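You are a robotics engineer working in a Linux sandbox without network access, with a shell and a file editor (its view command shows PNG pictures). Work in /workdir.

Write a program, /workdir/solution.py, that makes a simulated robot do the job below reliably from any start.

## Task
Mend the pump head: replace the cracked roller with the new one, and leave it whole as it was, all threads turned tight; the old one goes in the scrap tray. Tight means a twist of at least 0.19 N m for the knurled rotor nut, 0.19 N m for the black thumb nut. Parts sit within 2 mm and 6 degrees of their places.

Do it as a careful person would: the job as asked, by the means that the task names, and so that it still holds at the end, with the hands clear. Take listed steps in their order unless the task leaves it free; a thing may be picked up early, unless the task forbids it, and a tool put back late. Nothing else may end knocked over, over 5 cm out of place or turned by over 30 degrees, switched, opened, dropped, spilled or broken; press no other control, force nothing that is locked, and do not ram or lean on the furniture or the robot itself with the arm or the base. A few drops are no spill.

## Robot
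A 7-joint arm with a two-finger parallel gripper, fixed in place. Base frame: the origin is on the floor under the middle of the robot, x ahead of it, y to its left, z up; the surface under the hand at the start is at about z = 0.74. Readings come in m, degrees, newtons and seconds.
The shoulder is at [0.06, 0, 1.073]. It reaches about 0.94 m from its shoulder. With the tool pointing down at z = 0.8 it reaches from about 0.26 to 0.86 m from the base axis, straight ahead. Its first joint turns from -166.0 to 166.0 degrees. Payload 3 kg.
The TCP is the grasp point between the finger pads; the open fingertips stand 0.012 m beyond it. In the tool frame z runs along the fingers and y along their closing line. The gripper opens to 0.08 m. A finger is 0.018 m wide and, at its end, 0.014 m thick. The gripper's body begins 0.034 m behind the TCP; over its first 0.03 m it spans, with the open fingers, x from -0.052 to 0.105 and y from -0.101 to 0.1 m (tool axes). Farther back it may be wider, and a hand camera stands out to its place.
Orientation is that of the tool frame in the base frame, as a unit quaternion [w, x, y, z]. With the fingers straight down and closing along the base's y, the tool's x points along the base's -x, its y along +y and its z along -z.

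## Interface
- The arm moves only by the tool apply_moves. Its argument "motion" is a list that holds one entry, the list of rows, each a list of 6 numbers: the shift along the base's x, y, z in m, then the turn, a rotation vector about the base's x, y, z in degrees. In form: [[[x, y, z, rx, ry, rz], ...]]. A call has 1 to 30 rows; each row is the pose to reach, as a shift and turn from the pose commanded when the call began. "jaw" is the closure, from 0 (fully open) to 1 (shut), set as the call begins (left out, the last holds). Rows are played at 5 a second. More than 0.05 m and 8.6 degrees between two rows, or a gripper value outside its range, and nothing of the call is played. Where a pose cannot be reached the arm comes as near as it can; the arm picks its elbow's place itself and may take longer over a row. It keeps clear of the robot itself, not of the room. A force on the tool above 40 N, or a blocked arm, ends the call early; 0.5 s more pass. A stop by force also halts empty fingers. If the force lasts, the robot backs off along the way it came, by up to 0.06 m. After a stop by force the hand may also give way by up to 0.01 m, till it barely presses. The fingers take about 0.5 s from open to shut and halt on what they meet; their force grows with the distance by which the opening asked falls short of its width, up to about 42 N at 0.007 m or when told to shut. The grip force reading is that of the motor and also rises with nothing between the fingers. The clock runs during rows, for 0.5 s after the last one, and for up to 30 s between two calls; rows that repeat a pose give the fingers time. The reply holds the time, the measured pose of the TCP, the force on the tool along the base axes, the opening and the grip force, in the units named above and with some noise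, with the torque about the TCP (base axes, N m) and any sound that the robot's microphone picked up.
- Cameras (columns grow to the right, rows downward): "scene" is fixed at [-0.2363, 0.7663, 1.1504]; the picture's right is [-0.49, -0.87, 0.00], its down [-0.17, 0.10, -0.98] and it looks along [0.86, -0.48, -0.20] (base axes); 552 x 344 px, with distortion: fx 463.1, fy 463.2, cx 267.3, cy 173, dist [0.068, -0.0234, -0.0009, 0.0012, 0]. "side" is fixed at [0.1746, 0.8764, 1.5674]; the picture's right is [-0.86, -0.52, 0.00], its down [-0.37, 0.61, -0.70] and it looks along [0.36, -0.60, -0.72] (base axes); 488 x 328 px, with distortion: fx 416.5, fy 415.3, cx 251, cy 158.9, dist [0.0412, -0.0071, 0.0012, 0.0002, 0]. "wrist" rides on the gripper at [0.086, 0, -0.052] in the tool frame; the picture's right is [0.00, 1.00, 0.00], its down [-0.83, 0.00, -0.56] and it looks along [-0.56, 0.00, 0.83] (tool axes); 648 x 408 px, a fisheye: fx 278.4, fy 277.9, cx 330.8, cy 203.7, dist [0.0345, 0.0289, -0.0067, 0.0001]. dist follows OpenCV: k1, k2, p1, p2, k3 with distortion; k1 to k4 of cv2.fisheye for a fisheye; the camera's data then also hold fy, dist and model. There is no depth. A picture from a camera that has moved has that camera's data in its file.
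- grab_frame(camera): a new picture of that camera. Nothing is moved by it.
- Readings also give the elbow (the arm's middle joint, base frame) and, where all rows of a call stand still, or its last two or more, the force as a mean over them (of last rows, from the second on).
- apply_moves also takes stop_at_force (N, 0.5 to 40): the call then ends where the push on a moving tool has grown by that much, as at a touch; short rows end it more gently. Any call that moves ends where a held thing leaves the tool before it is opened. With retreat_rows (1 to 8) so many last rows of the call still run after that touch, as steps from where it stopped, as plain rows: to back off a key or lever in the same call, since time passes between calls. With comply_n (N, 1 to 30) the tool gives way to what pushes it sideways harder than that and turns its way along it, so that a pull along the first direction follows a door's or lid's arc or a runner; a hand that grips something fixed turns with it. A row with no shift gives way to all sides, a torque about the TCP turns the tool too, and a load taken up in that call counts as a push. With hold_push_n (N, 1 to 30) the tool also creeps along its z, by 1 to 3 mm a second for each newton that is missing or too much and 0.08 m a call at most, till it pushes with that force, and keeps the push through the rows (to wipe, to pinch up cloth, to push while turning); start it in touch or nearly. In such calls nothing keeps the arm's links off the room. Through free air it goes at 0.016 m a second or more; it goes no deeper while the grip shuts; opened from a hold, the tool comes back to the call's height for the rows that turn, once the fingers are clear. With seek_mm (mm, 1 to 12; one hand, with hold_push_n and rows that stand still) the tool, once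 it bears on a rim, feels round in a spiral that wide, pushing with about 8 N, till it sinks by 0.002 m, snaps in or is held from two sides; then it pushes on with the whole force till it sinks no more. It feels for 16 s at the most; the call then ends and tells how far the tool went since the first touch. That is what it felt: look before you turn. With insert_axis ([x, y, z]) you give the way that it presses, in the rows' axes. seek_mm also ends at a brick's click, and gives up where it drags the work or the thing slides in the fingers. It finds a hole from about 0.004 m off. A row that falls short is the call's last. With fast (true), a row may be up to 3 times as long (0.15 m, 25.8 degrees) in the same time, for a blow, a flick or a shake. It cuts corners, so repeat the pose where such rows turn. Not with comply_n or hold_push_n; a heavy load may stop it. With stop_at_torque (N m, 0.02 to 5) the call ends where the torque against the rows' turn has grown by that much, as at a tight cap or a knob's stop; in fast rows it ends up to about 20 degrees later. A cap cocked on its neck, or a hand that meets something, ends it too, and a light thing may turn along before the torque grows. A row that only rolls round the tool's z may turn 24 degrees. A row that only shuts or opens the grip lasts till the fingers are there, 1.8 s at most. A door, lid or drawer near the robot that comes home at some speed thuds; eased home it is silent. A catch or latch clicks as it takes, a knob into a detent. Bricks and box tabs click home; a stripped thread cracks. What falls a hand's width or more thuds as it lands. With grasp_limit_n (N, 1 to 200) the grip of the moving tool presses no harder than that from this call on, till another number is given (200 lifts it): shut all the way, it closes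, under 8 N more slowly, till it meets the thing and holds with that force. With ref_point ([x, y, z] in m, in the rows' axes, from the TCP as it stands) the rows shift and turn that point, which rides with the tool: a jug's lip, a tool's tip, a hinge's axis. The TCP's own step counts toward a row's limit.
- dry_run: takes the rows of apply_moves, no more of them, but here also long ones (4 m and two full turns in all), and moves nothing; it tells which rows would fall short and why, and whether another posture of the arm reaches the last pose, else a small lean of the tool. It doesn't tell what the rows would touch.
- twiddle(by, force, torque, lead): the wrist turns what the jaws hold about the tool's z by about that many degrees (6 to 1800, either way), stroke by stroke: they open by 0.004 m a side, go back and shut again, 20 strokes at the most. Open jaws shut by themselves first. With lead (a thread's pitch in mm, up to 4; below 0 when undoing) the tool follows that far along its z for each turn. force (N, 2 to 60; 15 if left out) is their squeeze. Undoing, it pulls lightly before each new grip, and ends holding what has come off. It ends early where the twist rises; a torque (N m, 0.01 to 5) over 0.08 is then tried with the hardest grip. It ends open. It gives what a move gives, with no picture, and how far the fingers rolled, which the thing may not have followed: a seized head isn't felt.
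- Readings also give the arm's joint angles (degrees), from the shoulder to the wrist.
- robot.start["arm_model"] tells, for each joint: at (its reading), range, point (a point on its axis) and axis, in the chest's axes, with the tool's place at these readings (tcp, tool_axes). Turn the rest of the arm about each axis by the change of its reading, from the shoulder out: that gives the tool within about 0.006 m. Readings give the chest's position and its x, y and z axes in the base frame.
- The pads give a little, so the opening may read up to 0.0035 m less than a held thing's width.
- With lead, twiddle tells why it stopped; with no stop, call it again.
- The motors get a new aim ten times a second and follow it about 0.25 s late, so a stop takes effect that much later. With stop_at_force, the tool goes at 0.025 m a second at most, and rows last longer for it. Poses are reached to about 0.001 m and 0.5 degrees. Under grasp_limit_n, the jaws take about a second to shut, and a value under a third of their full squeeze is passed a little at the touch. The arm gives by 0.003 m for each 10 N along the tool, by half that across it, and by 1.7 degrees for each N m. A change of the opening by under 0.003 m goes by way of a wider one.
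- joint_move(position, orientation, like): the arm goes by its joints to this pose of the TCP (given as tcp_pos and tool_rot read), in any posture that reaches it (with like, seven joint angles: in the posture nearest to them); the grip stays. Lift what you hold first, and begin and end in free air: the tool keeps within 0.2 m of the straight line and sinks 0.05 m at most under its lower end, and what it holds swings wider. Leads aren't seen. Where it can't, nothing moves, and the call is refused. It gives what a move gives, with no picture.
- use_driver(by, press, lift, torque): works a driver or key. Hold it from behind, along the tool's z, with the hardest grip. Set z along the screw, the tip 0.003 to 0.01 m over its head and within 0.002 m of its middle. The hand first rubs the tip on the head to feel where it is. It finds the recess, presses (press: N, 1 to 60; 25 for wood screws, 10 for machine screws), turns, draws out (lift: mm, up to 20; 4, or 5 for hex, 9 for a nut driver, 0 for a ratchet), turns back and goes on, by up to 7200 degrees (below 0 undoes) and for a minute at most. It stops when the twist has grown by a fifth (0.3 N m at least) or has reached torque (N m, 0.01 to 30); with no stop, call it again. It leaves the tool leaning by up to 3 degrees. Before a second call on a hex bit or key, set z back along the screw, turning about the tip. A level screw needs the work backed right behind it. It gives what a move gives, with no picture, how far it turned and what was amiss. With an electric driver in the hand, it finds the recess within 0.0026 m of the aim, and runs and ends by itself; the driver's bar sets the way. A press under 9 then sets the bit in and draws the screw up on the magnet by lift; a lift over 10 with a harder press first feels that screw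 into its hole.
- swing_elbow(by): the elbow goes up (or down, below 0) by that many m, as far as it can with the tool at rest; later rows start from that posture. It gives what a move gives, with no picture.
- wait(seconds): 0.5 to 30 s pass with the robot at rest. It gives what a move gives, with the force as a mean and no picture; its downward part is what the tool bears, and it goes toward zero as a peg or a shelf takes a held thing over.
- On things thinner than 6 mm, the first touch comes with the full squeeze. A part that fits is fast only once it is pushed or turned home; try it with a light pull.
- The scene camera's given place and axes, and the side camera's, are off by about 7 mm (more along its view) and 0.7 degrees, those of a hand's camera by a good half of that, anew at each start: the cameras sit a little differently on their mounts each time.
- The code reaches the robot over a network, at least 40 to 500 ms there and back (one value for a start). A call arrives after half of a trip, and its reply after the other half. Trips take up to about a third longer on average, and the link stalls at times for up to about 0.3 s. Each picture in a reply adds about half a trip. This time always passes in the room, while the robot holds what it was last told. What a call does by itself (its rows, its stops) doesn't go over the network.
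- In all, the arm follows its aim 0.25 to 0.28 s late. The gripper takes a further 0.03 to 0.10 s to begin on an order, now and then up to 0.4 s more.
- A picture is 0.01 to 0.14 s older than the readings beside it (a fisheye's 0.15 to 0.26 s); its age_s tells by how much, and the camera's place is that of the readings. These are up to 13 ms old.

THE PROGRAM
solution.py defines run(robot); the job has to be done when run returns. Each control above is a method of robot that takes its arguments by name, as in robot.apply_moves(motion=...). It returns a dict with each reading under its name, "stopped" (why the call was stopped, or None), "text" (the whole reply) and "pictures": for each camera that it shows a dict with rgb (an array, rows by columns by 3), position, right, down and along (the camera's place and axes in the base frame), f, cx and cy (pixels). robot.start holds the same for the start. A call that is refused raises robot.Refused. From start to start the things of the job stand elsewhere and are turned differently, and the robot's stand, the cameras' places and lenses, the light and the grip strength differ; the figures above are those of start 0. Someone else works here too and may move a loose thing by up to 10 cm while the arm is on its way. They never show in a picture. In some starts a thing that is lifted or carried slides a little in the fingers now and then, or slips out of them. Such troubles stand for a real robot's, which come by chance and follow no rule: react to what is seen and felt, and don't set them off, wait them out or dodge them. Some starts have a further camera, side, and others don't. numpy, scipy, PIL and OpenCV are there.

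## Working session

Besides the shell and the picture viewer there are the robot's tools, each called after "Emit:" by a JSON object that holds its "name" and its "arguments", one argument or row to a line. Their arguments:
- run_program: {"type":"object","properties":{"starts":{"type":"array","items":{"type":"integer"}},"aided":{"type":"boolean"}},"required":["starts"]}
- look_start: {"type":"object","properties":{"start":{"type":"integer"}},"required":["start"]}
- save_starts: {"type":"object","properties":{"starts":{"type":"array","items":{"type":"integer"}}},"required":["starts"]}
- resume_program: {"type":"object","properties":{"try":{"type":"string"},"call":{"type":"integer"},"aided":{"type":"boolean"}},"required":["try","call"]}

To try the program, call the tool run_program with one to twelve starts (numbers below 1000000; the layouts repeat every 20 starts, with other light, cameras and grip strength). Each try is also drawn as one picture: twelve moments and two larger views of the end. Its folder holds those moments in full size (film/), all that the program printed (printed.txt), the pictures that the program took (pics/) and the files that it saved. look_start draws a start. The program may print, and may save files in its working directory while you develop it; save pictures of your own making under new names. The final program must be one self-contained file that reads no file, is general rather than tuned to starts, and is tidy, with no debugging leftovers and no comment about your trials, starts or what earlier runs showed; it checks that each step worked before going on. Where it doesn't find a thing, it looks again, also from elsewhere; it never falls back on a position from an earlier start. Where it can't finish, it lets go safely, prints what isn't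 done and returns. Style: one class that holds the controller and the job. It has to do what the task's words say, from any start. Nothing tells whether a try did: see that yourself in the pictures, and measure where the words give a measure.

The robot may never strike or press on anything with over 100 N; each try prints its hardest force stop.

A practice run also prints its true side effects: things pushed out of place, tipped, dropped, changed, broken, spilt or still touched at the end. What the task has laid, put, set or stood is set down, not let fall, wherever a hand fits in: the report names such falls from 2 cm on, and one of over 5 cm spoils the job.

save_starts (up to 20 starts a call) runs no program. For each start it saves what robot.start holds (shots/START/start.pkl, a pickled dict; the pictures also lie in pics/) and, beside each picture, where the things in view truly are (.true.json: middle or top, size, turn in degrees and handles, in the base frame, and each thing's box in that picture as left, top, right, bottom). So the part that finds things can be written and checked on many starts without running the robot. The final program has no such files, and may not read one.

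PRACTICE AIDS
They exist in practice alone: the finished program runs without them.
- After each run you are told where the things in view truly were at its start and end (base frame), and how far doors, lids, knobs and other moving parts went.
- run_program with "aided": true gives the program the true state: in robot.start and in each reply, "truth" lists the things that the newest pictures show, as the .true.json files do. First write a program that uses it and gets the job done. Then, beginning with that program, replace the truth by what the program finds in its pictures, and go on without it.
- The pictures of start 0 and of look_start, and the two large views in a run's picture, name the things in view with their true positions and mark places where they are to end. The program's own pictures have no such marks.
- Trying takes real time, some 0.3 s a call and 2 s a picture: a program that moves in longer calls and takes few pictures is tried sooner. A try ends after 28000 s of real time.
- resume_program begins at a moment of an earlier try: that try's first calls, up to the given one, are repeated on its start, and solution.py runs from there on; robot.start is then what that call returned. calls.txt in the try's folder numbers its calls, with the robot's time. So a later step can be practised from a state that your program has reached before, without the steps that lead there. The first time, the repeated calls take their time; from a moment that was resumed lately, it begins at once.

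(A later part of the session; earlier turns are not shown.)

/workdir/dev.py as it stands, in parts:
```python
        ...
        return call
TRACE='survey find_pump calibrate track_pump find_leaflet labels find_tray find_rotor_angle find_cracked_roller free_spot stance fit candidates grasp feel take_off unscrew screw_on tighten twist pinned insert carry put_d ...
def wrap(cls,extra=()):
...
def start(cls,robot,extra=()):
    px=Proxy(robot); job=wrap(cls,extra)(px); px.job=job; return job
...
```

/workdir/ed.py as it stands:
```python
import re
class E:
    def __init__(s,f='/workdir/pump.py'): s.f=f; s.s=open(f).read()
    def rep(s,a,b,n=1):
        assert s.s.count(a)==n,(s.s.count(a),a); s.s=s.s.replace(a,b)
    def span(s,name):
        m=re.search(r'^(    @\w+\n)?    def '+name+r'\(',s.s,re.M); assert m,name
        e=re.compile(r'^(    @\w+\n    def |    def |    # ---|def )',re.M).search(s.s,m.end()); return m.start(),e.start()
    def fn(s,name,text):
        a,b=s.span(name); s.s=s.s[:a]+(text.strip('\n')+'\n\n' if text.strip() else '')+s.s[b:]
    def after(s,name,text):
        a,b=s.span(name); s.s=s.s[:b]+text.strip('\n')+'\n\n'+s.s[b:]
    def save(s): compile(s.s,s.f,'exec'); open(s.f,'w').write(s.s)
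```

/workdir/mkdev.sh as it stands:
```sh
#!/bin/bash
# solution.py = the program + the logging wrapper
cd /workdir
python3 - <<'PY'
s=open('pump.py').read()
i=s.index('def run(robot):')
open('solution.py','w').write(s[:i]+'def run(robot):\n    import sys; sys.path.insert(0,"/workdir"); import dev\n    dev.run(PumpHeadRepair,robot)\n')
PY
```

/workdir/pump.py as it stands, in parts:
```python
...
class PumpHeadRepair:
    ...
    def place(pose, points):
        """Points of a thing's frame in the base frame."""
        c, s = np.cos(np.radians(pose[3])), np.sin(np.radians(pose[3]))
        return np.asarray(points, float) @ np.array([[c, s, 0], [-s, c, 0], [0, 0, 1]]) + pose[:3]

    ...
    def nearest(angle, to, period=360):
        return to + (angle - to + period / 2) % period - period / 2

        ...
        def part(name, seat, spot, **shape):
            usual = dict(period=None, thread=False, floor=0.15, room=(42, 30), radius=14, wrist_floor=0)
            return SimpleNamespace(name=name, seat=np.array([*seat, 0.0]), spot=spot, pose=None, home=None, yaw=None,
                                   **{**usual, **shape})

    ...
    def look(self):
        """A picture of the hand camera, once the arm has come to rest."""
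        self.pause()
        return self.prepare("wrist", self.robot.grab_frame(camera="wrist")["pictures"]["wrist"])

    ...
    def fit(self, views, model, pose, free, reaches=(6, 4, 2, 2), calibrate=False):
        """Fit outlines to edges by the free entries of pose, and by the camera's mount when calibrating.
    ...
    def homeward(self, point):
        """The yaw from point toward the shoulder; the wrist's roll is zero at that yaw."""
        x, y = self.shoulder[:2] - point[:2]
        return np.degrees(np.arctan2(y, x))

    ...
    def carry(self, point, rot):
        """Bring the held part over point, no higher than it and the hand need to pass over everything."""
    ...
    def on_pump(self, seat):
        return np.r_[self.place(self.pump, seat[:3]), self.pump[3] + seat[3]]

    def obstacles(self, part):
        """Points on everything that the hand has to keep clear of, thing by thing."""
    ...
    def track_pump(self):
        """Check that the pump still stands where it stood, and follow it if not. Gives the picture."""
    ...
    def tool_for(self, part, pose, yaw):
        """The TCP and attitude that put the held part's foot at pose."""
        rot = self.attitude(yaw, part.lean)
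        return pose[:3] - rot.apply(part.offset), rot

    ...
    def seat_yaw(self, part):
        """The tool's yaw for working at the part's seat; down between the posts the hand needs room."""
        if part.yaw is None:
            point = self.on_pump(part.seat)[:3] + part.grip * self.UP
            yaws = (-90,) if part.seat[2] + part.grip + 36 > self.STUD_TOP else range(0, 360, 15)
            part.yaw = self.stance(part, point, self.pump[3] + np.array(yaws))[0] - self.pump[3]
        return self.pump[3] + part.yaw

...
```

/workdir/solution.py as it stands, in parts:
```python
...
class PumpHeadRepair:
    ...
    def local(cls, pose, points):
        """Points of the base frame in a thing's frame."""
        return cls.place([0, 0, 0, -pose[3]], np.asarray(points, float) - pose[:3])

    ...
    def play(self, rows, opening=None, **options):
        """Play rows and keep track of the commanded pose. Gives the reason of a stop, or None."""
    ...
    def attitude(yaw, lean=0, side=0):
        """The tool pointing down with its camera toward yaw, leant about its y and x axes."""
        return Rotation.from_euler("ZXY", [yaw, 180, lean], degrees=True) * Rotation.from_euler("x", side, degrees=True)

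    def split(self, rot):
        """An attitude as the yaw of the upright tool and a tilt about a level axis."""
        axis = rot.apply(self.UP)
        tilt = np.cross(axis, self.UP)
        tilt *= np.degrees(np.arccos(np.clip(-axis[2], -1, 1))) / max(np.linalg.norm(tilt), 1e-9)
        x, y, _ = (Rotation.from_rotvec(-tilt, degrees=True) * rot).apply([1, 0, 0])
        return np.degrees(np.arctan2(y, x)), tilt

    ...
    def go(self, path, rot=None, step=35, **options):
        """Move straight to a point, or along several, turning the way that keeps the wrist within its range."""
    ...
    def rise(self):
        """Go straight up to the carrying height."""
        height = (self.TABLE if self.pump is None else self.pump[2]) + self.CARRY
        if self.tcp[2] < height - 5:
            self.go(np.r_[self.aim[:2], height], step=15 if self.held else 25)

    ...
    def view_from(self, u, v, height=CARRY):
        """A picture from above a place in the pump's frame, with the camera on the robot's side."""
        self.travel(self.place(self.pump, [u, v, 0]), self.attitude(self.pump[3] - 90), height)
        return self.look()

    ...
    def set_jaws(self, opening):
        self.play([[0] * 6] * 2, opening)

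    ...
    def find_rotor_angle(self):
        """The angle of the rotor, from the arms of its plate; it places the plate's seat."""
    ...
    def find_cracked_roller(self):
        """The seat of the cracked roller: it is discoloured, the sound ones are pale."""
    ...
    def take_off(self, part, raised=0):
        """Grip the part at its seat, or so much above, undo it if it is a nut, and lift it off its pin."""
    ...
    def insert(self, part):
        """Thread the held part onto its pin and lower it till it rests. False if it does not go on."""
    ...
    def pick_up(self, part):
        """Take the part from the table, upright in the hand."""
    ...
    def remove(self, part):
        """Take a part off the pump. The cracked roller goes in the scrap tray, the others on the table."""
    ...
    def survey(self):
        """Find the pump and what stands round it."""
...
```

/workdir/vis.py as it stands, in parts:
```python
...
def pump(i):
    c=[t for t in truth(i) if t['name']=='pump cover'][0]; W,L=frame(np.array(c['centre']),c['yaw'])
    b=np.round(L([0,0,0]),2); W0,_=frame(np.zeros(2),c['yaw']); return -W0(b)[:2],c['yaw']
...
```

```bash
cd /workdir && awk '$1>=381 && $1<=470' runs/014_start35/log.txt | cut -c1-200 | grep -v -E '< (fit|candidates|stance)' | head -150
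```

```text
 381  843.1     . picture 45
 381  843.1    < approach cover = ([364.5 384.9 739.1 674.9], 584.93, 0) cpu 0.2
 381  843.1    T approach cover err [ 0.5 -0.1 -0.9] yaw err -0.1 tilt 0
 381  843.1    > grasp cover [364.5 384.9 758.6] rot
 382  846.7     . apply 11 {'stop_at_force': 4} [-185.5 -219.8   37.8] j7=23 F=[-0.1 -0.4 -0.4] Mz=0.04 w=33.0  
 383  848.1     . apply 3 {'stop_at_force': 5} [-184.5 -220.5   38.1] j7=23 F=[ 0.3 -0.6 -0.9] Mz=-0.05 w=33.0  
 384  850.5     . apply 8 {'stop_at_force': 4} [-184.7 -219.9   19.5] j7=24 F=[0.  0.3 0.2] Mz=0.02 w=33.0  
 385  852.0     . apply 2 {'jaw': 1.0} [-184.7 -220.    19.5] j7=24 F=[-0.2 -0.1  0.3] Mz=0.03 w=22.6  
 385  852.0    < grasp cover = True cpu 0.0
 385  852.0   < pick_up cover = None cpu 0.2
 385  852.0   > insert cover
 385  852.0    > carry [650.7 409.4 907.1] rot
 386  853.8     . apply 5  [-184.5 -220.6   66.8] j7=20 F=[-0.4 -0.1 -1.5] Mz=0.01 w=22.6  
 387  858.2     . apply 18  [ -0.   -0.3 204.6] j7=-3 F=[-0.5  1.  -0.9] Mz=0.0 w=22.9  
 387  858.2    < carry = None cpu 0.0
 388  859.9    . apply 4 {'stop_at_force': 4} [ -0.   -0.  195.6] j7=-3 F=[-0.1 -0.8 -1. ] Mz=-0.02 w=22.9  
 389  861.2    . apply 23 {'stop_at_force': 4} [ -0.2   0.1 194.5] j7=-2 F=[-0.5  0.3 -0.7] Mz=0.02 w=22.9 r 3: TOUCH 
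 390  862.5    . apply 2 {'stop_at_force': 4} [  0.1   0.2 195.2] j7=-3 F=[ 0.   0.1 -0.9] Mz=0.0 w=22.9  
 391  863.9    . apply 3 {'stop_at_force': 5} [ -0.4  -1.2 195.9] j7=-3 F=[ 0.2  0.2 -1.3] Mz=0.04 w=22.9  
 392  865.3    . apply 3 {'stop_at_force': 5} [  0.1  -1.  195.5] j7=-3 F=[ 0.6  0.9 -1.2] Mz=0.01 w=22.9  
 393  866.8    . apply 3 {'stop_at_force': 5} [ -0.4  -0.1 195.8] j7=-3 F=[ 0.2  0.  -0.6] Mz=-0.02 w=22.9  
 394  868.2    . apply 3 {'stop_at_force': 5} [  0.1  -0.6 195.1] j7=-3 F=[ 0.5  1.  -1.2] Mz=-0.03 w=22.9  
 395  869.6    . apply 23 {'stop_at_force': 4} [  0.6  -0.5 194.6] j7=-3 F=[-0.6 -0.5  0.9] Mz=0.02 w=22.9 r 3: TOUCH 
 396  870.9    . apply 2 {'stop_at_force': 4} [ -0.2   0.5 195.2] j7=-3 F=[-0.3  0.7 -0.7] Mz=0.0 w=22.9  
 397  872.2    . apply 23 {'stop_at_force': 4} [ -0.2   0.9 194.5] j7=-3 F=[0.2 0.2 0.8] Mz=0.03 w=22.9 r 3: TOUCH 
 398  873.5    . apply 2 {'stop_at_force': 4} [ -0.4   0.7 195.4] j7=-3 F=[-0.4 -0.1 -0.7] Mz=-0.01 w=22.9  
 399  874.9    . apply 3 {'stop_at_force': 5} [ -0.   -0.  194.9] j7=-3 F=[-0.5  0.7 -1.6] Mz=0.01 w=22.9  
 400  876.5    . apply 23 {'stop_at_force': 4} [ -0.1   0.2 194.4] j7=-3 F=[ 0.2  0.4 -0.1] Mz=0.0 w=22.9 r 4: TOUCH 
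 400  876.5   < insert cover = False cpu 0.0
 400  876.5   > park
 400  876.5    > carry [364.7 384.7 759.1] rot
 401  877.7     . apply 2  [  0.1  -0.2 204.5] j7=-3 F=[-0.1  0.1 -1.6] Mz=0.02 w=22.9  
 402  882.1     . apply 18  [-183.5 -220.4   66.4] j7=20 F=[ 0.1  0.7 -0.6] Mz=-0.02 w=22.9  
 402  882.1    < carry = None cpu 0.0
 402  882.1    > put_down [364.7 384.7 759.1]
 403  885.2     . apply 11 {'stop_at_force': 4} [-185.2 -220.4   28.7] j7=23 F=[-0.9  0.1 -2. ] Mz=0.03 w=22.9  
 404  887.4     . apply 14 {'stop_at_force': 3} [-184.5 -219.6   22.5] j7=24 F=[-1.2 -1.   0.2] Mz=0.02 w=22.9 r 7: TOUCH 
 405  888.9     . apply 2 {'jaw': 0.58} [-184.5 -219.6   22.5] j7=24 F=[ 0.1 -0.2  0. ] Mz=0.01 w=33.4  
 405  888.9    < put_down = True cpu 0.0
 405  888.9   < park = None cpu 0.0
 405  888.9   > pick_up cover
 405  888.9    > approach cover ()
 406  891.5     . apply 9  [-185.2 -221.2  215.3] j7=7 F=[ 1.1 -0.1  0.8] Mz=0.0 w=33.4  
 407  892.7     . apply 2  [-184.4 -219.6  215.1] j7=7 F=[ 0.2  0.  -0.5] Mz=-0.02 w=33.4  
 408  894.2     . wait  {'seconds': 0.6} [-184.5 -219.7  215.1] j7=7 F=[ 0.1  0.  -0.1] Mz=-0.04 w=33.4  
 409  894.2     . picture 46
 410  896.0     . apply 2 {'jaw': 0.58} [-184.5 -219.8  215. ] j7=3 F=[0.4 0.2 0. ] Mz=0.03 w=33.4  
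 411  900.2     . apply 17 {'stop_at_force': 4} [-184.6 -219.   140.6] j7=9 F=[ 0.4  0.  -0.8] Mz=-0.02 w=33.4  
 412  904.2     . apply 16 {'stop_at_force': 4} [-184.2 -219.6   75.2] j7=15 F=[ 0.3  0.4 -0.6] Mz=0.0 w=33.4  
 413  905.7     . wait  {'seconds': 0.6} [-184.2 -219.7   75.2] j7=15 F=[ 0.1 -0.   0.1] Mz=-0.02 w=33.4  
 414  905.7     . picture 47
 414  905.7    < approach cover = ([ 364.7  384.8  739.6 1039. ], 948.99, 0) cpu 0.2
 414  905.7    T approach cover err [-0.3 -0.2 -0.4] yaw err -0.0 tilt 0
 414  905.7    > grasp cover [364.7 384.8 759.1] rot
 415  909.1     . apply 10 {'stop_at_force': 4} [-184.5 -219.3   38.8] j7=18 F=[0.1 1.1 0.1] Mz=-0.05 w=33.4  
 416  911.5     . apply 8 {'stop_at_force': 4} [-185.2 -219.7   19.1] j7=20 F=[ 0.5 -0.1 -0.3] Mz=0.0 w=33.4  
 417  913.0     . apply 2 {'jaw': 1.0} [-185.2 -219.7   19.1] j7=20 F=[ 0.1 -0.3  0.3] Mz=0.0 w=22.8  
 417  913.0    < grasp cover = True cpu 0.0
 417  913.0   < pick_up cover = None cpu 0.2
 417  913.0   > insert cover
 417  913.0    > carry [650.9 409.6 906.1] rot
 418  914.8     . apply 5  [-184.1 -220.2   66.1] j7=16 F=[ 0.   0.6 -1.3] Mz=-0.01 w=22.8  
 419  919.3     . apply 18  [  0.2   0.5 203. ] j7=-3 F=[ 0.9  0.1 -1.3] Mz=0.0 w=22.8  
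 419  919.3    < carry = None cpu 0.0
 420  921.1    . apply 5 {'stop_at_force': 4} [ -0.4   0.6 194.2] j7=-3 F=[-0.1 -0.5 -1.1] Mz=-0.04 w=22.8  
 421  922.6    . apply 3 {'stop_at_force': 5} [  0.3  -0.  194.1] j7=-3 F=[-0.4 -0.9 -1.1] Mz=0.01 w=22.8  
 422  924.4    . apply 23 {'stop_at_force': 4} [  0.3   0.7 190.9] j7=-3 F=[ 0.4 -0.7 -1. ] Mz=0.02 w=22.8 r 5: TOUCH 
 423  925.8    . apply 3 {'stop_at_force': 4} [  0.6   0.7 195. ] j7=-3 F=[ 1.2 -0.1 -1.2] Mz=0.0 w=22.8  
 424  927.2    . apply 3 {'stop_at_force': 5} [ -0.7   0.3 194. ] j7=-3 F=[ 0.2 -0.4 -1.7] Mz=0.01 w=22.8  
 425  928.7    . apply 3 {'stop_at_force': 5} [ -0.4  -0.2 193.8] j7=-3 F=[-0.4  0.5 -0.5] Mz=0.01 w=22.8  
 426  933.9    . apply 23 {'stop_at_force': 4} [ -0.7  -0.4 167.2] j7=-3 F=[ 0.2 -0.7 -0.2] Mz=0.01 w=22.8 r 22: TOUCH 
 426  933.9   < insert cover = True cpu 0.0
 427  935.1   . apply 2 {'jaw': 0.58} [ -0.7  -0.4 167.2] j7=-3 F=[-0.1  0.  -0.2] Mz=0.0 w=33.1  
 427  935.1   > feel cover
 427  935.1    > track_pump
 428  936.5     . apply 3  [ -1.4  -0.9 214.2] j7=-3 F=[ 1.2 -0.2  0.9] Mz=0.01 w=33.1  
 429  937.8     . apply 2  [ -0.2  -0.1 214.5] j7=-3 F=[ 0.7  0.2 -0.2] Mz=0.0 w=33.1  
 430  939.2     . wait  {'seconds': 0.6} [ -0.2  -0.1 214.6] j7=-3 F=[ 0.1 -0.3  0.2] Mz=-0.01 w=33.1  
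 431  939.2     . picture 48
 431  939.2    < track_pump = view cpu 0.0
 431  939.2    pump [650.7 409.4 739.3 314.9]
 432  940.9    . apply 2 {'jaw': 0.88} [ -0.2  -0.1 214.5] j7=-4 F=[-0.6  0.3 -0.1] Mz=-0.01 w=9.6  
 433  942.1    . apply 2  [ -0.4   0.1 212. ] j7=-4 F=[ 0.5 -0.9 -0.6] Mz=-0.02 w=9.6  
 434  945.0    . apply 10 {'stop_at_force': 5} [ -0.2   0.6 185.6] j7=-4 F=[ 0.1  0.6 -0.4] Mz=-0.03 w=9.6  
 435  946.9    . apply 7 {'stop_at_force': 4} [ -0.1   0.9 182.9] j7=-4 F=[ 0.4 -0.7  0.6] Mz=0.0 w=9.6 r 5: TOUCH 
 436  948.4    . apply 3  [ -0.    0.5 215.5] j7=-4 F=[ 0.1 -0.2 -0.7] Mz=0.02 w=9.6  
 436  948.4   < feel cover = 0.58 cpu 0.0
 436  948.4  < install cover = None cpu 0.5
 436  948.4  > install spacer
 436  948.4   > pick_up spacer
 436  948.4    > approach spacer ()
 437  951.2     . apply 10  [ 175.2 -245.4  214.5] j7=-31 F=[-0.2  0.2  0. ] Mz=-0.03 w=9.6  
 438  952.7     . wait  {'seconds': 0.6} [ 175.1 -245.1  214.4] j7=-31 F=[-0.1  0.2 -0.1] Mz=0.01 w=9.6  
 439  952.7     . picture 49
 440  954.7     . apply 2 {'jaw': 0.68} [ 174.5 -244.4  214.5] j7=-31 F=[ 0.5 -0.5 -0.3] Mz=0.0 w=25.7  
 441  958.9     . apply 17 {'stop_at_force': 4} [ 174.6 -244.9  140.1] j7=-29 F=[-0.2 -0.2  1.1] Mz=0.0 w=25.7  
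 442  963.2     . apply 17 {'stop_at_force': 4} [ 174.4 -245.4   70.4] j7=-27 F=[-0.5 -0.3 -0.5] Mz=0.0 w=25.7  
 443  964.6     . wait  {'seconds': 0.6} [ 174.4 -245.4   70.5] j7=-27 F=[ 0.1 -0.2 -0. ] Mz=-0.01 w=25.7  
 444  964.6     . picture 50
 444  964.6    < approach spacer = ([600.4 112.2 739.2   0. ], 584.92, 0) cpu 0.2
 444  964.6    T approach spacer err [ 0.4  0.2 -0.8] yaw err 52.0 tilt 0
 444  964.6    > grasp spacer [600.4 112.2 754.2] rot
 445  968.6     . apply 13 {'stop_at_force': 4} [ 175.1 -244.8   24.7] j7=-25 F=[-0.9  1.   0.1] Mz=-0.02 w=25.7  
 446  970.4     . apply 5 {'stop_at_force': 4} [ 174.6 -245.1   15.4] j7=-25 F=[-0.5 -0.6 -0.2] Mz=0.03 w=25.7  
 447  971.8     . apply 2 {'jaw': 1.0} [ 174.6 -245.2   15.4] j7=-25 F=[-0.1  0.2 -0.1] Mz=0.02 w=14.5  
 447  971.8    < grasp spacer = True cpu 0.0
 447  971.8   < pick_up spacer = None cpu 0.2
 447  971.8   > insert spacer
 447  971.8    > carry [699.6 360.7 907.8] rot
 448  973.7     . apply 5  [ 174.3 -244.9   62.9] j7=-26 F=[0.1 0.  0. ] Mz=-0.01 w=14.5  
 449  977.9     . apply 17  [ 68.2   0.7 199.9] j7=-11 F=[ 0.4 -0.1 -0.2] Mz=-0.02 w=14.5  
 449  977.9    < carry = None cpu 0.0
 450  979.5    . apply 4 {'stop_at_force': 4} [ 68.7   0.9 191.4] j7=-11 F=[0.4 0.6 0.1] Mz=-0.01 w=14.5  
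 451  981.0    . apply 3 {'stop_at_force': 5} [ 69.1   0.1 191.6] j7=-11 F=[-0.6  0.3  0.7] Mz=0.0 w=14.5  
 452  985.5    . apply 19 {'stop_at_force': 4} [ 69.4   0.6 168.1] j7=-10 F=[-0.5 -0.1  0.4] Mz=0.02 w=14.5 r 19: TOUCH 
 452  985.5   < insert spacer = True cpu 0.0
 453  986.9   . apply 2 {'jaw': 0.68} [ 69.4   0.6 168. ] j7=-10 F=[ 0.   0.  -0.3] Mz=-0.03 w=25.4  
 453  986.9   > feel spacer
 453  986.9    > track_pump
 454  988.4     . apply 3  [ 69.6   1.1 214.9] j7=-11 F=[-0.6 -0.4 -0.2] Mz=0.01 w=25.4  
 455  989.8     . apply 3  [ -0.2  -0.5 214.5] j7=-5 F=[-0.5 -0.2  0.3] Mz=-0.03 w=25.4  
 456  991.2     . wait  {'seconds': 0.6} [ -0.1  -0.5 214.5] j7=-5 F=[-0.1  0.1  0.2] Mz=-0.01 w=25.4  
 457  991.2     . picture 51
 458  993.1     . apply 2  [ -0.   -0.  213.9] j7=-12 F=[-0.1 -1.5 -0.6] Mz=-0.04 w=25.4  
 459  994.5     . wait  {'seconds': 0.6} [ -0.  -0. 214.] j7=-12 F=[-0.   0.  -0.1] Mz=0.03 w=25.4  
 460  994.5     . picture 52
 460  994.5    < track_pump = view cpu 0.2
 460  994.5    pump [662.7 414.3 739.3 322.3]
 461  996.6    . apply 3 {'jaw': 0.88} [ 68.2   1.1 214.5] j7=-18 F=[ 0.6 -0.4  0.2] Mz=0.04 w=9.0  
 462  998.1    . apply 3  [ 68.6   0.2 197.7] j7=-18 F=[ 0.1 -0.4  0.2] Mz=0.05 w=9.0  
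 463 1000.7    . apply 9 {'stop_at_force': 5} [ 69.    0.2 176. ] j7=-18 F=[-0.4 -0.6  0.2] Mz=0.03 w=9.0  
 464 1003.0    . apply 7 {'stop_at_force': 4} [ 69.    0.6 169.3] j7=-18 F=[-0.6  0.7  0.3] Mz=0.02 w=9.0  
 465 1004.4    . apply 3  [ 68.9   0.3 215.4] j7=-18 F=[-0.5 -0.4 -0.8] Mz=0.03 w=9.0  
 465 1004.4   < feel spacer = None cpu 0.2
 465 1004.4   > pick_up spacer
 465 1004.4    > approach spacer ()
 466 1007.0     . apply 9  [   1.1 -240.9  329.1] j7=-28 F=[-0.3  0.2  0.3] Mz=-0.02 w=9.0  
 467 1008.4     . wait  {'seconds': 0.6} [   1.  -240.5  329. ] j7=-28 F=[-0.   0.3 -0.1] Mz=-0.04 w=9.0  
 468 1008.4     . picture 53
 469 1012.1     . apply 10  [-200.3  -19.3  329.2] j7=5 F=[ 0.  -1.4  1. ] Mz=-0.01 w=9.0  
 470 1013.5     . wait  {'seconds': 0.6} [-200.1  -19.6  329.2] j7=5 F=[-0.2  0.1 -0.2] Mz=-0.03 w=9.0  
```

```bash
cd /workdir && python3 - <<'PY'
from ed import E
e=E()
e.rep("""        self.pump_solid = np.vstack(solids)[:, [0, 1, 5]]
""","""        self.pump_solid = np.vstack(solids)[:, [0, 1, 5]]
        self.pump_roof = np.array([(u, v, 174) for u in range(-105, 106, 15) for v in range(-90, 91, 15)])
""")
e.rep("things = np.vstack(self.obstacles(part))\n","things = np.vstack([self.place(self.pump, self.pump_roof), *self.obstacles(part)])\n")
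e.rep("""        pose, yaw = self.on_pump(part.seat), self.seat_yaw(part)
        if part.thread:
            yaw = self.homeward(pose) + 175
        elif part.period:
            yaw = self.nearest(pose[3] + part.twist, yaw, part.period)
        point, rot = self.tool_for(part, pose, yaw)
        entry = point[2] + part.entry - part.seat[2]
        rest = point[2] + 3 + self.THREAD * part.thread
        self.carry(point, rot)
""","""        point, rot = self.bring_over_seat(part)
        if not self.pump_unmoved():
            self.track_pump()
            point, rot = self.bring_over_seat(part)
        entry = point[2] + part.entry - part.seat[2]
        rest = point[2] + 3 + self.THREAD * part.thread
""")
e.after("pinned",'''
    def bring_over_seat(self, part):
        """Carry the held part over its seat. Gives the TCP and attitude at which it will sit there."""
        pose, yaw = self.on_pump(part.seat), self.seat_yaw(part)
        if part.thread:
            yaw = self.homeward(pose) + 175
        elif part.period:
            yaw = self.nearest(pose[3] + part.twist, yaw, part.period)
        point, rot = self.tool_for(part, pose, yaw)
        self.carry(point, rot)
        return point, rot
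''')
e.after("calibrate",'''
    def pump_unmoved(self):
        """Whether a picture from where the hand is shows the pump at its known pose."""
        pose, quality = self.fit([self.look()], self.body_outline, self.pump, (0, 1, 3), (4, 3, 2))
        return quality > 0.45 and np.hypot(*(pose - self.pump)[:2]) < 1.2 and abs(pose[3] - self.pump[3]) < 1
''')
e.save()
PY
sed -i "s/^TRACE='survey /TRACE='pump_unmoved survey /" dev.py; ./mkdev.sh
```

```text
(no output)
```

Emit:
{"name": "run_program", "arguments": {
  "starts": [21,36],
  "aided": true
}}

```text
start 21: the program ran to its end; ended at 1164 s after 586 calls; force stops 0; side effects: none; picture: runs/015_start21/film.png
truly, at the start (base frame, m): roller middle [0.563, 0.393, 0.831], turned -45.0 degrees; roller middle [0.519, 0.381, 0.831], turned -45.0 degrees; roller middle [0.252, 0.548, 0.753], turned -64.0 degrees; rotor plate middle [0.548, 0.378, 0.853], turned -45.0 degrees; pump cover middle [0.544, 0.375, 0.899], turned -45.0 degrees; nylon spacer middle [0.496, 0.424, 0.897], turned -45.0 degrees; nylon spacer middle [0.593, 0.326, 0.897], turned -45.0 degrees; knurled rotor nut middle [0.544, 0.375, 0.868], turned -45.0 degrees; black thumb nut middle [0.496, 0.424, 0.907], turned -45.0 degrees; black thumb nut middle [0.593, 0.326, 0.907], turned -45.0 degrees; cracked roller middle [0.551, 0.35, 0.831], turned -45.0 degrees; scrap top [0.662, 0.183, 0.744], turned -43.0 degrees; roller pump middle [0.544, 0.375, 0.826], turned -45.0 degrees; spares dish middle [0.389, 0.502, 0.746], turned -39.0 degrees; scrap tray middle [0.662, 0.183, 0.751], turned -43.0 degrees
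truly, at the end (base frame, m): roller middle [0.563, 0.394, 0.831], turned -45.0 degrees; roller middle [0.52, 0.383, 0.831], turned -45.0 degrees; roller middle [0.552, 0.351, 0.831], turned 27.0 degrees; rotor plate middle [0.548, 0.38, 0.853], turned -45.0 degrees; pump cover middle [0.545, 0.376, 0.899], turned -45.0 degrees; nylon spacer middle [0.497, 0.425, 0.897], turned -45.0 degrees; nylon spacer middle [0.593, 0.327, 0.897], turned -57.0 degrees; knurled rotor nut middle [0.545, 0.376, 0.868], turned -154.0 degrees; black thumb nut middle [0.496, 0.425, 0.907], turned -63.0 degrees; black thumb nut middle [0.594, 0.327, 0.907], turned 165.0 degrees; cracked roller middle [0.662, 0.183, 0.757], turned -136.0 degrees; scrap top [0.662, 0.183, 0.744], turned -43.0 degrees; roller pump middle [0.545, 0.376, 0.826], turned -45.0 degrees; pump leaflet middle [0.67, 0.598, 0.873], turned -34.0 degrees; spares dish middle [0.389, 0.502, 0.746], turned -39.0 degrees; scrap tray middle [0.662, 0.183, 0.751], turned -43.0 degrees
The pump head is mended.

start 36: the program ran to its end; ended at 1251 s after 620 calls; force stops 0; side effects: none; picture: runs/015_start36/film.png
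truly, at the start (base frame, m): roller middle [0.634, 0.393, 0.831], turned -45.0 degrees; roller middle [0.59, 0.381, 0.831], turned -45.0 degrees; roller middle [0.397, 0.336, 0.757], turned 126.0 degrees; rotor plate middle [0.619, 0.378, 0.853], turned -45.0 degrees; pump cover middle [0.615, 0.375, 0.899], turned -45.0 degrees; nylon spacer middle [0.566, 0.424, 0.897], turned -45.0 degrees; nylon spacer middle [0.664, 0.326, 0.897], turned -45.0 degrees; knurled rotor nut middle [0.615, 0.375, 0.868], turned -45.0 degrees; black thumb nut middle [0.566, 0.424, 0.907], turned -45.0 degrees; black thumb nut middle [0.664, 0.326, 0.907], turned -45.0 degrees; cracked roller middle [0.622, 0.35, 0.831], turned -45.0 degrees; scrap top [0.69, 0.151, 0.744], turned -54.0 degrees
truly, at the end (base frame, m): roller middle [0.633, 0.393, 0.831], turned -46.0 degrees; roller middle [0.59, 0.382, 0.831], turned -46.0 degrees; roller middle [0.621, 0.35, 0.831], turned -144.0 degrees; rotor plate middle [0.618, 0.379, 0.853], turned -46.0 degrees; pump cover middle [0.615, 0.375, 0.899], turned -46.0 degrees; nylon spacer middle [0.567, 0.424, 0.897], turned -46.0 degrees; nylon spacer middle [0.663, 0.325, 0.897], turned -45.0 degrees; knurled rotor nut middle [0.614, 0.375, 0.868], turned 166.0 degrees; black thumb nut middle [0.566, 0.424, 0.907], turned -163.0 degrees; black thumb nut middle [0.662, 0.326, 0.907], turned 174.0 degrees; cracked roller middle [0.69, 0.154, 0.757], turned -136.0 degrees; scrap top [0.69, 0.151, 0.744], turned -54.0 degrees; roller pump middle [0.614, 0.375, 0.826], turned -46.0 degrees; spares dish middle [0.424, 0.344, 0.746], turned -72.0 degrees; pump leaflet middle [0.822, 0.552, 0.873], turned -58.0 degrees; scrap tray middle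 [0.69, 0.151, 0.751], turned -54.0 degrees
The pump head is mended.
```

```bash
cd /workdir && cp pump.py old/pump_v2.py; grep -h -E '< pump_unmoved|< labels|T inhand' runs/015_start*/log.txt | cut -c1-170; cp pump.py solution.py
```

```text
  30   34.6    < labels = ([661.7 183.1 739.6 140. ]) cpu 0.1
  33   38.4    < labels = ([661.7 183.1 739.6 140. ]) cpu 0.0
 259  514.6    T inhand cracked roller true [ 1.2  0.1 27.5] believed [ 0.4  0.  27.5] tilt 0 twist 0.9
 259  514.6    < labels = ([661.7 186.1 739.6 140. ]) cpu 0.0
 281  563.4     T inhand new roller true [ 0.1 -0.3 28.4] believed [ 0.  -0.  27.8] tilt 0 twist -71.8
 281  563.4    < pump_unmoved = True cpu 0.0
 312  626.2     T inhand rotor plate true [-2.7  4.3 19.9] believed [ 0.1  0.  20. ] tilt 0 twist -29.8
 312  626.2    < pump_unmoved = True cpu 0.0
 344  684.6     T inhand rotor nut true [ 0.2  0.4 17.6] believed [-0.9  0.  17.6] tilt 0 twist 168.8
 344  684.6    < pump_unmoved = True cpu 0.0
 399  809.9     T inhand cover true [ 0.8  0.1 18.8] believed [ 0.7 -0.  19.3] tilt 0 twist -0.1
 399  809.9    < pump_unmoved = True cpu 0.0
 426  855.8     T inhand spacer true [ 1.7 -0.2 13.9] believed [ 0.4  0.  14.9] tilt 0 twist -78.3
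 426  855.8    < pump_unmoved = True cpu 0.0
 458  907.1     T inhand spacer true [ 1.1 -0.2 14.4] believed [ 0.1  0.  15.6] tilt 0 twist -91.4
 458  907.1    < pump_unmoved = True cpu 0.0
 487  955.4     T inhand thumb nut true [ 0.6 -0.1 15.8] believed [-0.4 -0.  16.1] tilt 0 twist -166.8
 487  955.4    < pump_unmoved = True cpu 0.0
 544 1073.0     T inhand thumb nut true [-0.7 -0.1 16.6] believed [-1.2  0.  17.6] tilt 0 twist 74.8
 544 1073.0    < pump_unmoved = True cpu 0.0
  30   40.2    < labels = ([690.2 152.6 739.6 130. ]) cpu 0.2
  33   44.4    < labels = ([690.2 152.6 739.6 130. ]) cpu 0.0
 277  562.5    T inhand cracked roller true [-0.2 -0.3 26.2] believed [-0.6  0.  27.2] tilt 0 twist 0.3
 277  562.5    < labels = ([690.2 152.6 739.6 130. ]) cpu 0.0
 300  609.6     T inhand new roller true [-0.6  0.4 27.6] believed [-0.4  0.  27. ] tilt 0 twist 99.2
 300  609.6    < pump_unmoved = True cpu 0.1
 333  678.5     T inhand rotor plate true [-2.4  3.4 19.3] believed [-0.1 -0.  19.9] tilt 0 twist -29.6
 333  678.5    < pump_unmoved = True cpu 0.0
 365  741.0     T inhand rotor nut true [ 0.1 -0.6 18.8] believed [ 0.8  0.  18.4] tilt 4 twist -158.8
 365  741.0    < pump_unmoved = True cpu 0.0
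 419  862.7     T inhand cover true [-0.3 -0.7 19.8] believed [-0.1  0.  19.9] tilt 0 twist 0.1
 419  862.7    < pump_unmoved = True cpu 0.0
 452  920.7     T inhand spacer true [ 2.2 -0.1 14.6] believed [ 1.8  0.  15.3] tilt 0 twist -90.0
 452  920.7    < pump_unmoved = True cpu 0.0
 483  974.9     T inhand spacer true [ 0.5  0.1 14.3] believed [ 0.3  0.  15.1] tilt 0 twist -89.2
 483  974.9    < pump_unmoved = True cpu 0.0
 514 1030.6     T inhand thumb nut true [ 0.4 -0.5 15.9] believed [ 0.5 -0.  15.8] tilt 0 twist 175.8
 514 1030.6    < pump_unmoved = True cpu 0.0
 576 1158.0     T inhand thumb nut true [ 0.4  0.5 16.5] believed [ 0.3  0.  16.5] tilt 0 twist 170.4
 576 1158.0    < pump_unmoved = True cpu 0.0
```

Emit:
{"name": "run_program", "arguments": {
  "starts": [44]
}}

```text
start 44: the program ran to its end; ended at 1243 s after 637 calls; force stops 0; side effects: none; picture: runs/016_start44/film.png
truly, at the start (base frame, m): roller middle [0.626, -0.22, 0.831], turned -90.0 degrees; roller middle [0.587, -0.197, 0.831], turned -90.0 degrees; roller middle [0.4, -0.188, 0.753], turned -105.0 degrees; rotor plate middle [0.605, -0.22, 0.853], turned -90.0 degrees; pump cover middle [0.6, -0.22, 0.899], turned -90.0 degrees; nylon spacer middle [0.6, -0.151, 0.897], turned -90.0 degrees; nylon spacer middle [0.6, -0.289, 0.897], turned -90.0 degrees; knurled rotor nut middle [0.6, -0.22, 0.868], turned -90.0 degrees; black thumb nut middle [0.6, -0.151, 0.907], turned -90.0 degrees; black thumb nut middle [0.6, -0.289, 0.907], turned -90.0 degrees; cracked roller middle [0.587, -0.243, 0.831], turned -90.0 degrees; scrap top [0.524, -0.46, 0.744], turned -70.0 degrees; spares dish middle [0.58, -0.02, 0.746], turned -84.0 degrees; hose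 barb middle [0.699, 0.175, 0.759], turned 90.0 degrees; spring washer middle [0.699, 0.229, 0.755], turned 90.0 degrees; end plate middle [0.585, 0.305, 0.753], turned -86.0 degrees
truly, at the end (base frame, m): roller middle [0.626, -0.22, 0.831], turned -90.0 degrees; roller middle [0.587, -0.197, 0.831], turned -90.0 degrees; roller middle [0.587, -0.242, 0.831], turned 14.0 degrees; rotor plate middle [0.605, -0.219, 0.853], turned -91.0 degrees; pump cover middle [0.601, -0.219, 0.899], turned -90.0 degrees; nylon spacer middle [0.601, -0.151, 0.897], turned -88.0 degrees; nylon spacer middle [0.599, -0.289, 0.897], turned -84.0 degrees; knurled rotor nut middle [0.6, -0.22, 0.868], turned 108.0 degrees; black thumb nut middle [0.6, -0.151, 0.907], turned -67.0 degrees; black thumb nut middle [0.6, -0.289, 0.907], turned -136.0 degrees; cracked roller middle [0.525, -0.459, 0.757], turned -180.0 degrees; scrap top [0.524, -0.46, 0.744], turned -70.0 degrees; roller pump middle [0.6, -0.22, 0.826], turned -90.0 degrees; spares dish middle [0.58, -0.02, 0.746], turned -84.0 degrees; pump leaflet middle [0.887, -0.21, 0.873], turned -100.0 degrees
The pump head is mended.
```

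View /workdir/runs/016_start44/film.png

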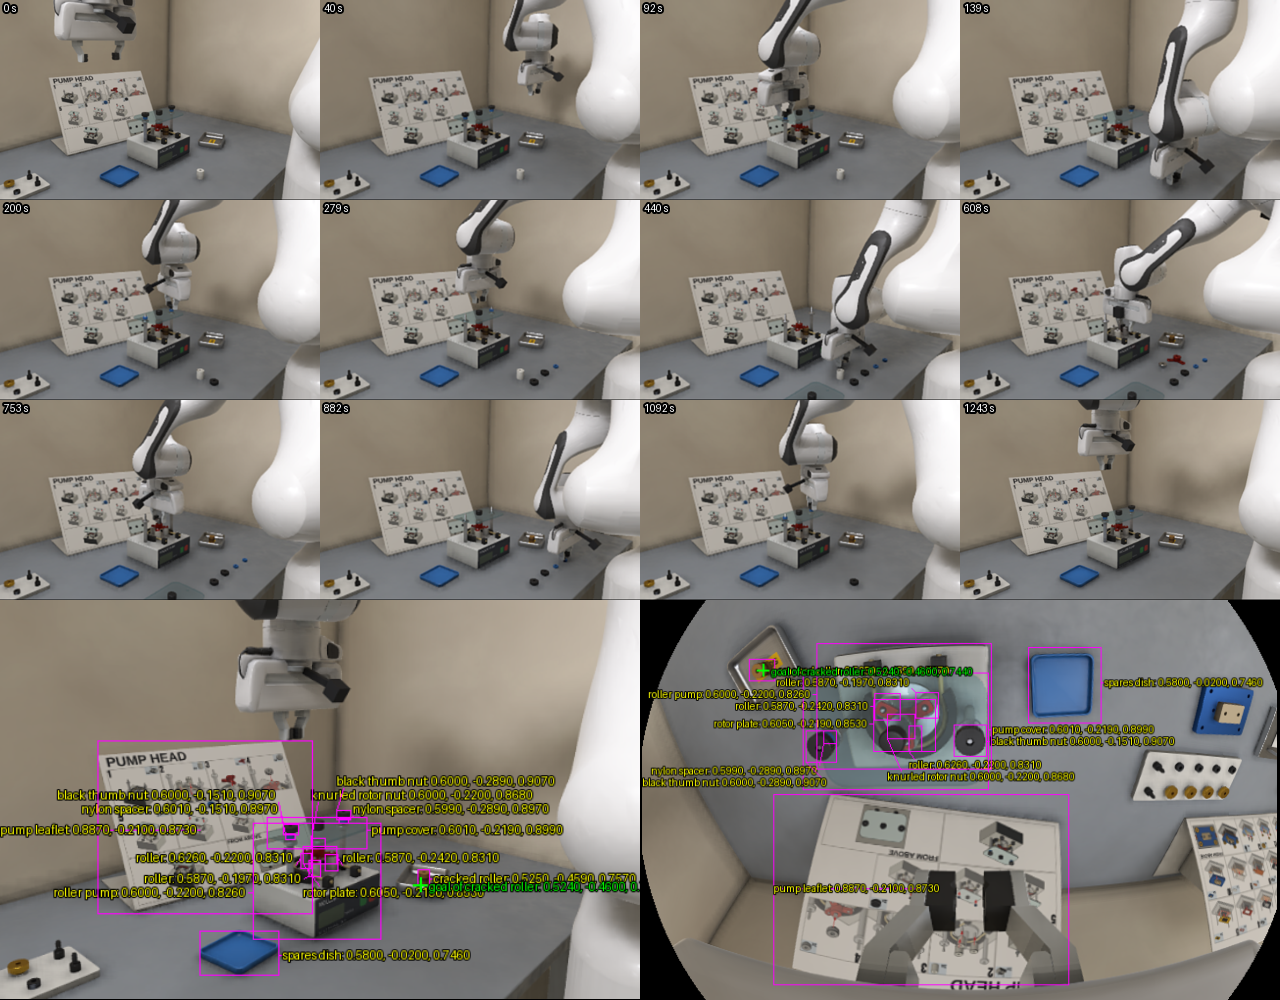

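```bash
cd /workdir && grep -B12 -A12 'left the tool' runs/013_start37/log.txt runs/013_start25/log.txt | cut -d: -f2- | cut -c1-260 | sed 's/runs.013_start...log.txt-//' ; cat shots/0/pics/*wrist.true.json | head -60
```

```text
 272  570.7    < stance cracked roller = (270.02, 0) cpu 0.0
 0.6} [ 22.8 -13.9 215.2] j7=-145 F=[-1.   0.7 -0.1] Mz=-0.02 w=32.7  
 273  574.5    > grasp cracked roller [ 586.4 -192.4  845.3] rot
 4} [ 23.1 -13.2 121.6] j7=-149 F=[ 0.1  0.5 -0.2] Mz=0.0 w=32.7  
 4} [ 24.2 -12.7 105.8] j7=-150 F=[-0.1  0.6  0.1] Mz=0.02 w=32.7  
 1.0} [ 24.2 -12.5 105.9] j7=-150 F=[0.  0.2 0.1] Mz=0.01 w=21.0  
 276  583.7    < grasp cracked roller = True cpu 0.0
 10} [ 23.3 -12.  146. ] j7=-148 F=[-0.4 -0.7 -0.3] Mz=0.04 w=21.0  
 277  587.3   < take_off cracked roller = True cpu 0.1
 277  587.3   > discard
 277  587.3    > find_tray
 278  589.3     . apply 6  [ 23.6 -13.9 216. ] j7=-145 F=[-0.2 -0.6 -0.5] Mz=0.02 w=21.0  
 279  592.8     . apply 13  [273.2 -53.5 214.1] j7=-82 F=[-0.2  0.6 -0.3] Mz=0.01 w=0.0 r 13: the held thing left the tool; the commanded pose is now the measured one ['heard: thud, thud']
 279  592.8    ! find_tray InterruptedError('the cracked roller slipped out of the fingers')
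 279  592.8   ! discard InterruptedError('the cracked roller slipped out of the fingers')
 279  592.8   > feel cracked roller
 280  596.0    . apply 12  [ 20.1 -11.4 214.7] j7=-152 F=[ 0.5  0.6 -0.2] Mz=0.02 w=0.0  
 0.88} [ 22.5 -12.4 214.8] j7=-152 F=[-0.2  0.1 -0.3] Mz=0.01 w=10.0  
 5} [ 23.8 -13.7 163.9] j7=-154 F=[-0.4  1.4 -0.4] Mz=0.02 w=10.0  
 5} [ 23.5 -13.8 120.3] j7=-154 F=[0.3 0.  0.6] Mz=-0.01 w=10.0  
 4} [ 23.7 -13.8 112.7] j7=-155 F=[-0.3 -0.9  0.7] Mz=0.0 w=10.0  
 285  609.6    . apply 6  [ 22.4 -15.6 213.4] j7=-153 F=[-0.4 -0.5  0. ] Mz=-0.02 w=10.0  
 285  609.6   < feel cracked roller = None cpu 0.0
 285  609.6   > pick_up cracked roller
 285  609.6    > approach cracked roller ()
--
 116  239.4     . apply 2  [ 69.7  -0.2 179. ] j7=82 F=[ 0.4 -0.3  0.3] Mz=0.01 w=34.8  
 1.0} [ 69.4  -0.4 180.3] j7=-182 F=[ 2.6 -1.9  1.2] Mz=0.01 w=25.1  
 6} [ 68.8  -0.5 185.2] j7=-182 F=[ 0.3  0.2 -1. ] Mz=0.01 w=25.1  
 118  244.8    < unscrew thumb nut = 911.68 cpu 0.1
 10} [ 69.9  -1.1 190.1] j7=-182 F=[0.9 0.3 0.6] Mz=0.0 w=25.1  
 119  246.2   < take_off thumb nut = True cpu 0.2
 119  246.2   > park [395.5 246.3 739.7 315. ]
 119  246.2    > put_down [395.5 246.3 739.7 225.3] 225.27
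 120  247.5     . apply 3  [ 69.    0.2 215.2] j7=-183 F=[-0.4 -0.3 -0.5] Mz=0.01 w=25.1  
 121  251.1     . apply 14  [  50.9 -132.5  214.6] j7=-76 F=[ 0.8  0.1 -0.2] Mz=0.0 w=25.1  
 122  254.4     . apply 13  [  36.  -246.   213.8] j7=12 F=[-0.8  0.1  0.2] Mz=-0.02 w=25.1  
 123  256.9     . apply 9  [  36.8 -244.9   62.8] j7=-40 F=[ 0.4 -0.1 -0.3] Mz=-0.03 w=25.1  
 124  259.6     . apply 12 {'stop_at_force': 4} [  34.6 -245.5   32.4] j7=-47 F=[-0.1  0.1 -0.5] Mz=-0.01 w=0.1 r 10: the held thing left the tool; the commanded pose is now the measured one 
 124  259.6    ! put_down InterruptedError('the thumb nut slipped out of the fingers')
 124  259.6   ! park InterruptedError('the thumb nut slipped out of the fingers')
 124  259.6   > feel thumb nut
 125  262.2    . apply 9  [  35.2 -245.9  215.1] j7=12 F=[ 0.1 -0.1  0.9] Mz=-0.01 w=0.1  
 126  264.8    . apply 9  [ 67.4  -0.7 217.1] j7=-29 F=[-0.4  0.1  1. ] Mz=0.01 w=0.1  
 0.88} [ 69.4   0.3 217.4] j7=-29 F=[-0.5  0.3  0.2] Mz=-0.01 w=10.1  
 5} [ 70.5   0.7 187.4] j7=-30 F=[0.7 0.4 0. ] Mz=0.01 w=10.1  
 4} [ 69.    1.  181.2] j7=-30 F=[ 0.2 -0.3 -0.3] Mz=0.02 w=10.1  
 130  272.4    . apply 3  [ 69.4  -0.8 213.3] j7=-29 F=[ 0.5 -1.2  0. ] Mz=0.02 w=10.1  
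 130  272.4   < feel thumb nut = None cpu 0.0
 130  272.4   > pick_up thumb nut
 130  272.4    > approach thumb nut ()
{"time_s": 0.0, "things": [{"name": "roller", "centre": [0.634, 0.464, 0.831], "size": [0.022, 0.022, 0.026], "yaw": -45.0, "tilt": 0, "foot_top_z": [0.818, 0.844], "box": [322, 295, 331, 306]}, {"name": "roller", "centre": [0.59, 0.452, 0.831], "size": [0.022, 0.022, 0.026], "yaw": -45.0, "tilt": 0, "foot_top_z": [0.818, 0.844], "box": [316, 284, 326, 296]}, {"name": "roller", "centre": [0.463, 0.345, 0.753], "size": [0.022, 0.022, 0.026], "yaw": 147.0, "tilt": 0, "foot_top_z": [0.74, 0.766], "box": [267, 220, 279, 234]}, {"name": "rotor plate", "centre": [0.619, 0.449, 0.853], "size": [0.066, 0.057, 0.017], "yaw": -45.0, "tilt": 0, "foot_top_z": [0.844, 0.861], "box": [304, 293, 330, 309]}, {"name": "pump cover", "centre": [0.615, 0.445, 0.899], "size": [0.166, 0.11, 0.022], "yaw": -45.0, "tilt": 0, "foot_top_z": [0.888, 0.91], "box": [278, 293, 358, 337]}, {"name": "nylon spacer", "centre": [0.566, 0.494, 0.897], "size": [0.016, 0.016, 0.008], "yaw": -45.0, "tilt": 0, "foot_top_z": [0.893, 0.901]}, {"name": "nylon spacer", "centre": [0.664, 0.397, 0.897], "size": [0.016, 0.016, 0.008], "yaw": -45.0, "tilt": 0, "foot_top_z": [0.893, 0.901]}, {"name": "knurled rotor nut", "centre": [0.615, 0.445, 0.868], "size": [0.026, 0.026, 0.013], "yaw": -45.0, "tilt": 0, "foot_top_z": [0.861, 0.874], "box": [312, 306, 324, 315]}, {"name": "black thumb nut", "centre": [0.566, 0.494, 0.907], "size": [0.026, 0.026, 0.013], "yaw": -45.0, "tilt": 0, "foot_top_z": [0.901, 0.914], "box": [334, 308, 346, 318]}, {"name": "black thumb nut", "centre": [0.664, 0.397, 0.907], "size": [0.026, 0.026, 0.013], "yaw": -45.0, "tilt": 0, "foot_top_z": [0.901, 0.914], "box": [291, 330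, 303, 339]}, {"name": "cracked roller", "centre": [0.622, 0.42, 0.831], "size": [0.022, 0.022, 0.026], "yaw": -45.0, "tilt": 0, "foot_top_z": [0.818, 0.844], "box": [303, 291, 313, 304]}, {"name": "scrap", "top": [0.702, 0.193, 0.744], "size": [0.114, 0.084], "yaw": -57.0}]}
```

```bash
cd /workdir && cat > drop1.py <<'PY'
"""Practice script: let parts fall on purpose and record how they come to rest."""
import sys; sys.path.insert(0,'/workdir')
import numpy as np, pickle, traceback, dev, pump
from scipy.spatial.transform import Rotation
def slim(v): return {k:(x.astype(np.uint8) if k=='rgb' else x) for k,x in v.items() if k!='log'}
def run(robot):
    j=dev.start(pump.PumpHeadRepair,robot); px=j.robot
    rng=np.random.default_rng(int(abs(robot.start['ft_force'][0])*1000+abs(robot.start['tcp_pos'][0])*1e4+robot.start['pictures']['wrist']['f']*10))
    data=[]
    def drop(part,goal):
        s=rng.uniform(0,1)
        a=j.local(j.pump,j.aim); b=np.array([*goal,0]); p=a+(b-a)*s
        out=max(abs(p[0])-137,abs(p[1])-122,0)
        p[2]=max(174+part.grip+12-2*out,part.grip+47)
        j.go(np.r_[j.aim[:2],j.pump[2]+max(p[2],a[2])],step=15)
        if a[2]>100: j.go(np.r_[j.aim[:2],j.pump[2]+174+part.grip+12],step=15)
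        lean,side=rng.normal(0,5,2)
        j.go(j.place(j.pump,p),j.attitude(j.pump[3]-90,lean,side),step=22)
        j.held=None; j.play([[0]*6]*8,part.width+14); heard=[l for l in j.reply['text'].split('\n') if l.startswith('heard')]
        j.set_jaws(36)
        views=[]; truths=[]
        for u,v,h in ((0,0,215),(0,-130,330),(0,-240,215)):
            views.append(slim(j.view_from(u,v,h))); truths.append(px.truth)
        c=[t for T in truths for t in T if t['name']==dev.NAMES[part.name] and all(np.linalg.norm(np.array(t['centre'])-k)>0.004 for k in known) and not at_seat(t)]
        if c:
            t=c[0]; known.append(np.array(t['centre'])); q=j.local(j.pump,1000*np.array(t['centre']))
            views.append(slim(j.view_from(q[0],min(q[1],120)))); truths.append(px.truth)
            print(f"{part.name:15s} from {p.round()} tilt {np.hypot(lean,side):.0f} -> {q.round()} tilt {t['tilt']} {heard}")
        else: t=None; print(f"{part.name:15s} from {p.round()} -> not seen {heard}")
        data.append(dict(part=part.name,at=p,truth=t,views=views,truths=truths,before=before,pump=j.pump.copy(),mount=j.mount.copy(),rotor=j.plate.seat[3]))
        pickle.dump(data,open('drops.pkl','wb'))
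    def at_seat(t):
        q=j.local(j.pump,1000*np.array(t['centre']))
        if t['name']=='roller': return abs(np.hypot(*q[:2])-26)<3 and abs(q[2]-91)<3
        if t['name'] in('black thumb nut','nylon spacer'): return np.hypot(abs(q[0])-69,q[1])<3 and q[2]>150
        return False
    known=[]
    try:
        j.survey()
        for part in [*j.thumb_nuts,*j.spacers,j.cover,j.rotor_nut,j.plate,j.old_roller,j.new_roller]:
            if part is j.plate: j.find_rotor_angle()
            if part is j.old_roller: j.find_cracked_roller()
            if part is j.cover: j.remove(part); continue
            j.set_jaws(36)
            before=[slim(j.view_from(u,v,h)) for u,v,h in ((0,0,215),(0,-130,330))]
            if part is j.new_roller:
                j.pick_up(part); j.rise(); drop(part,(10,-10))
            elif j.take_off(part): drop(part,(part.spot[0],-240))
    except Exception: traceback.print_exc()
PY
cp drop1.py solution.py
```

```text
(no output)
```

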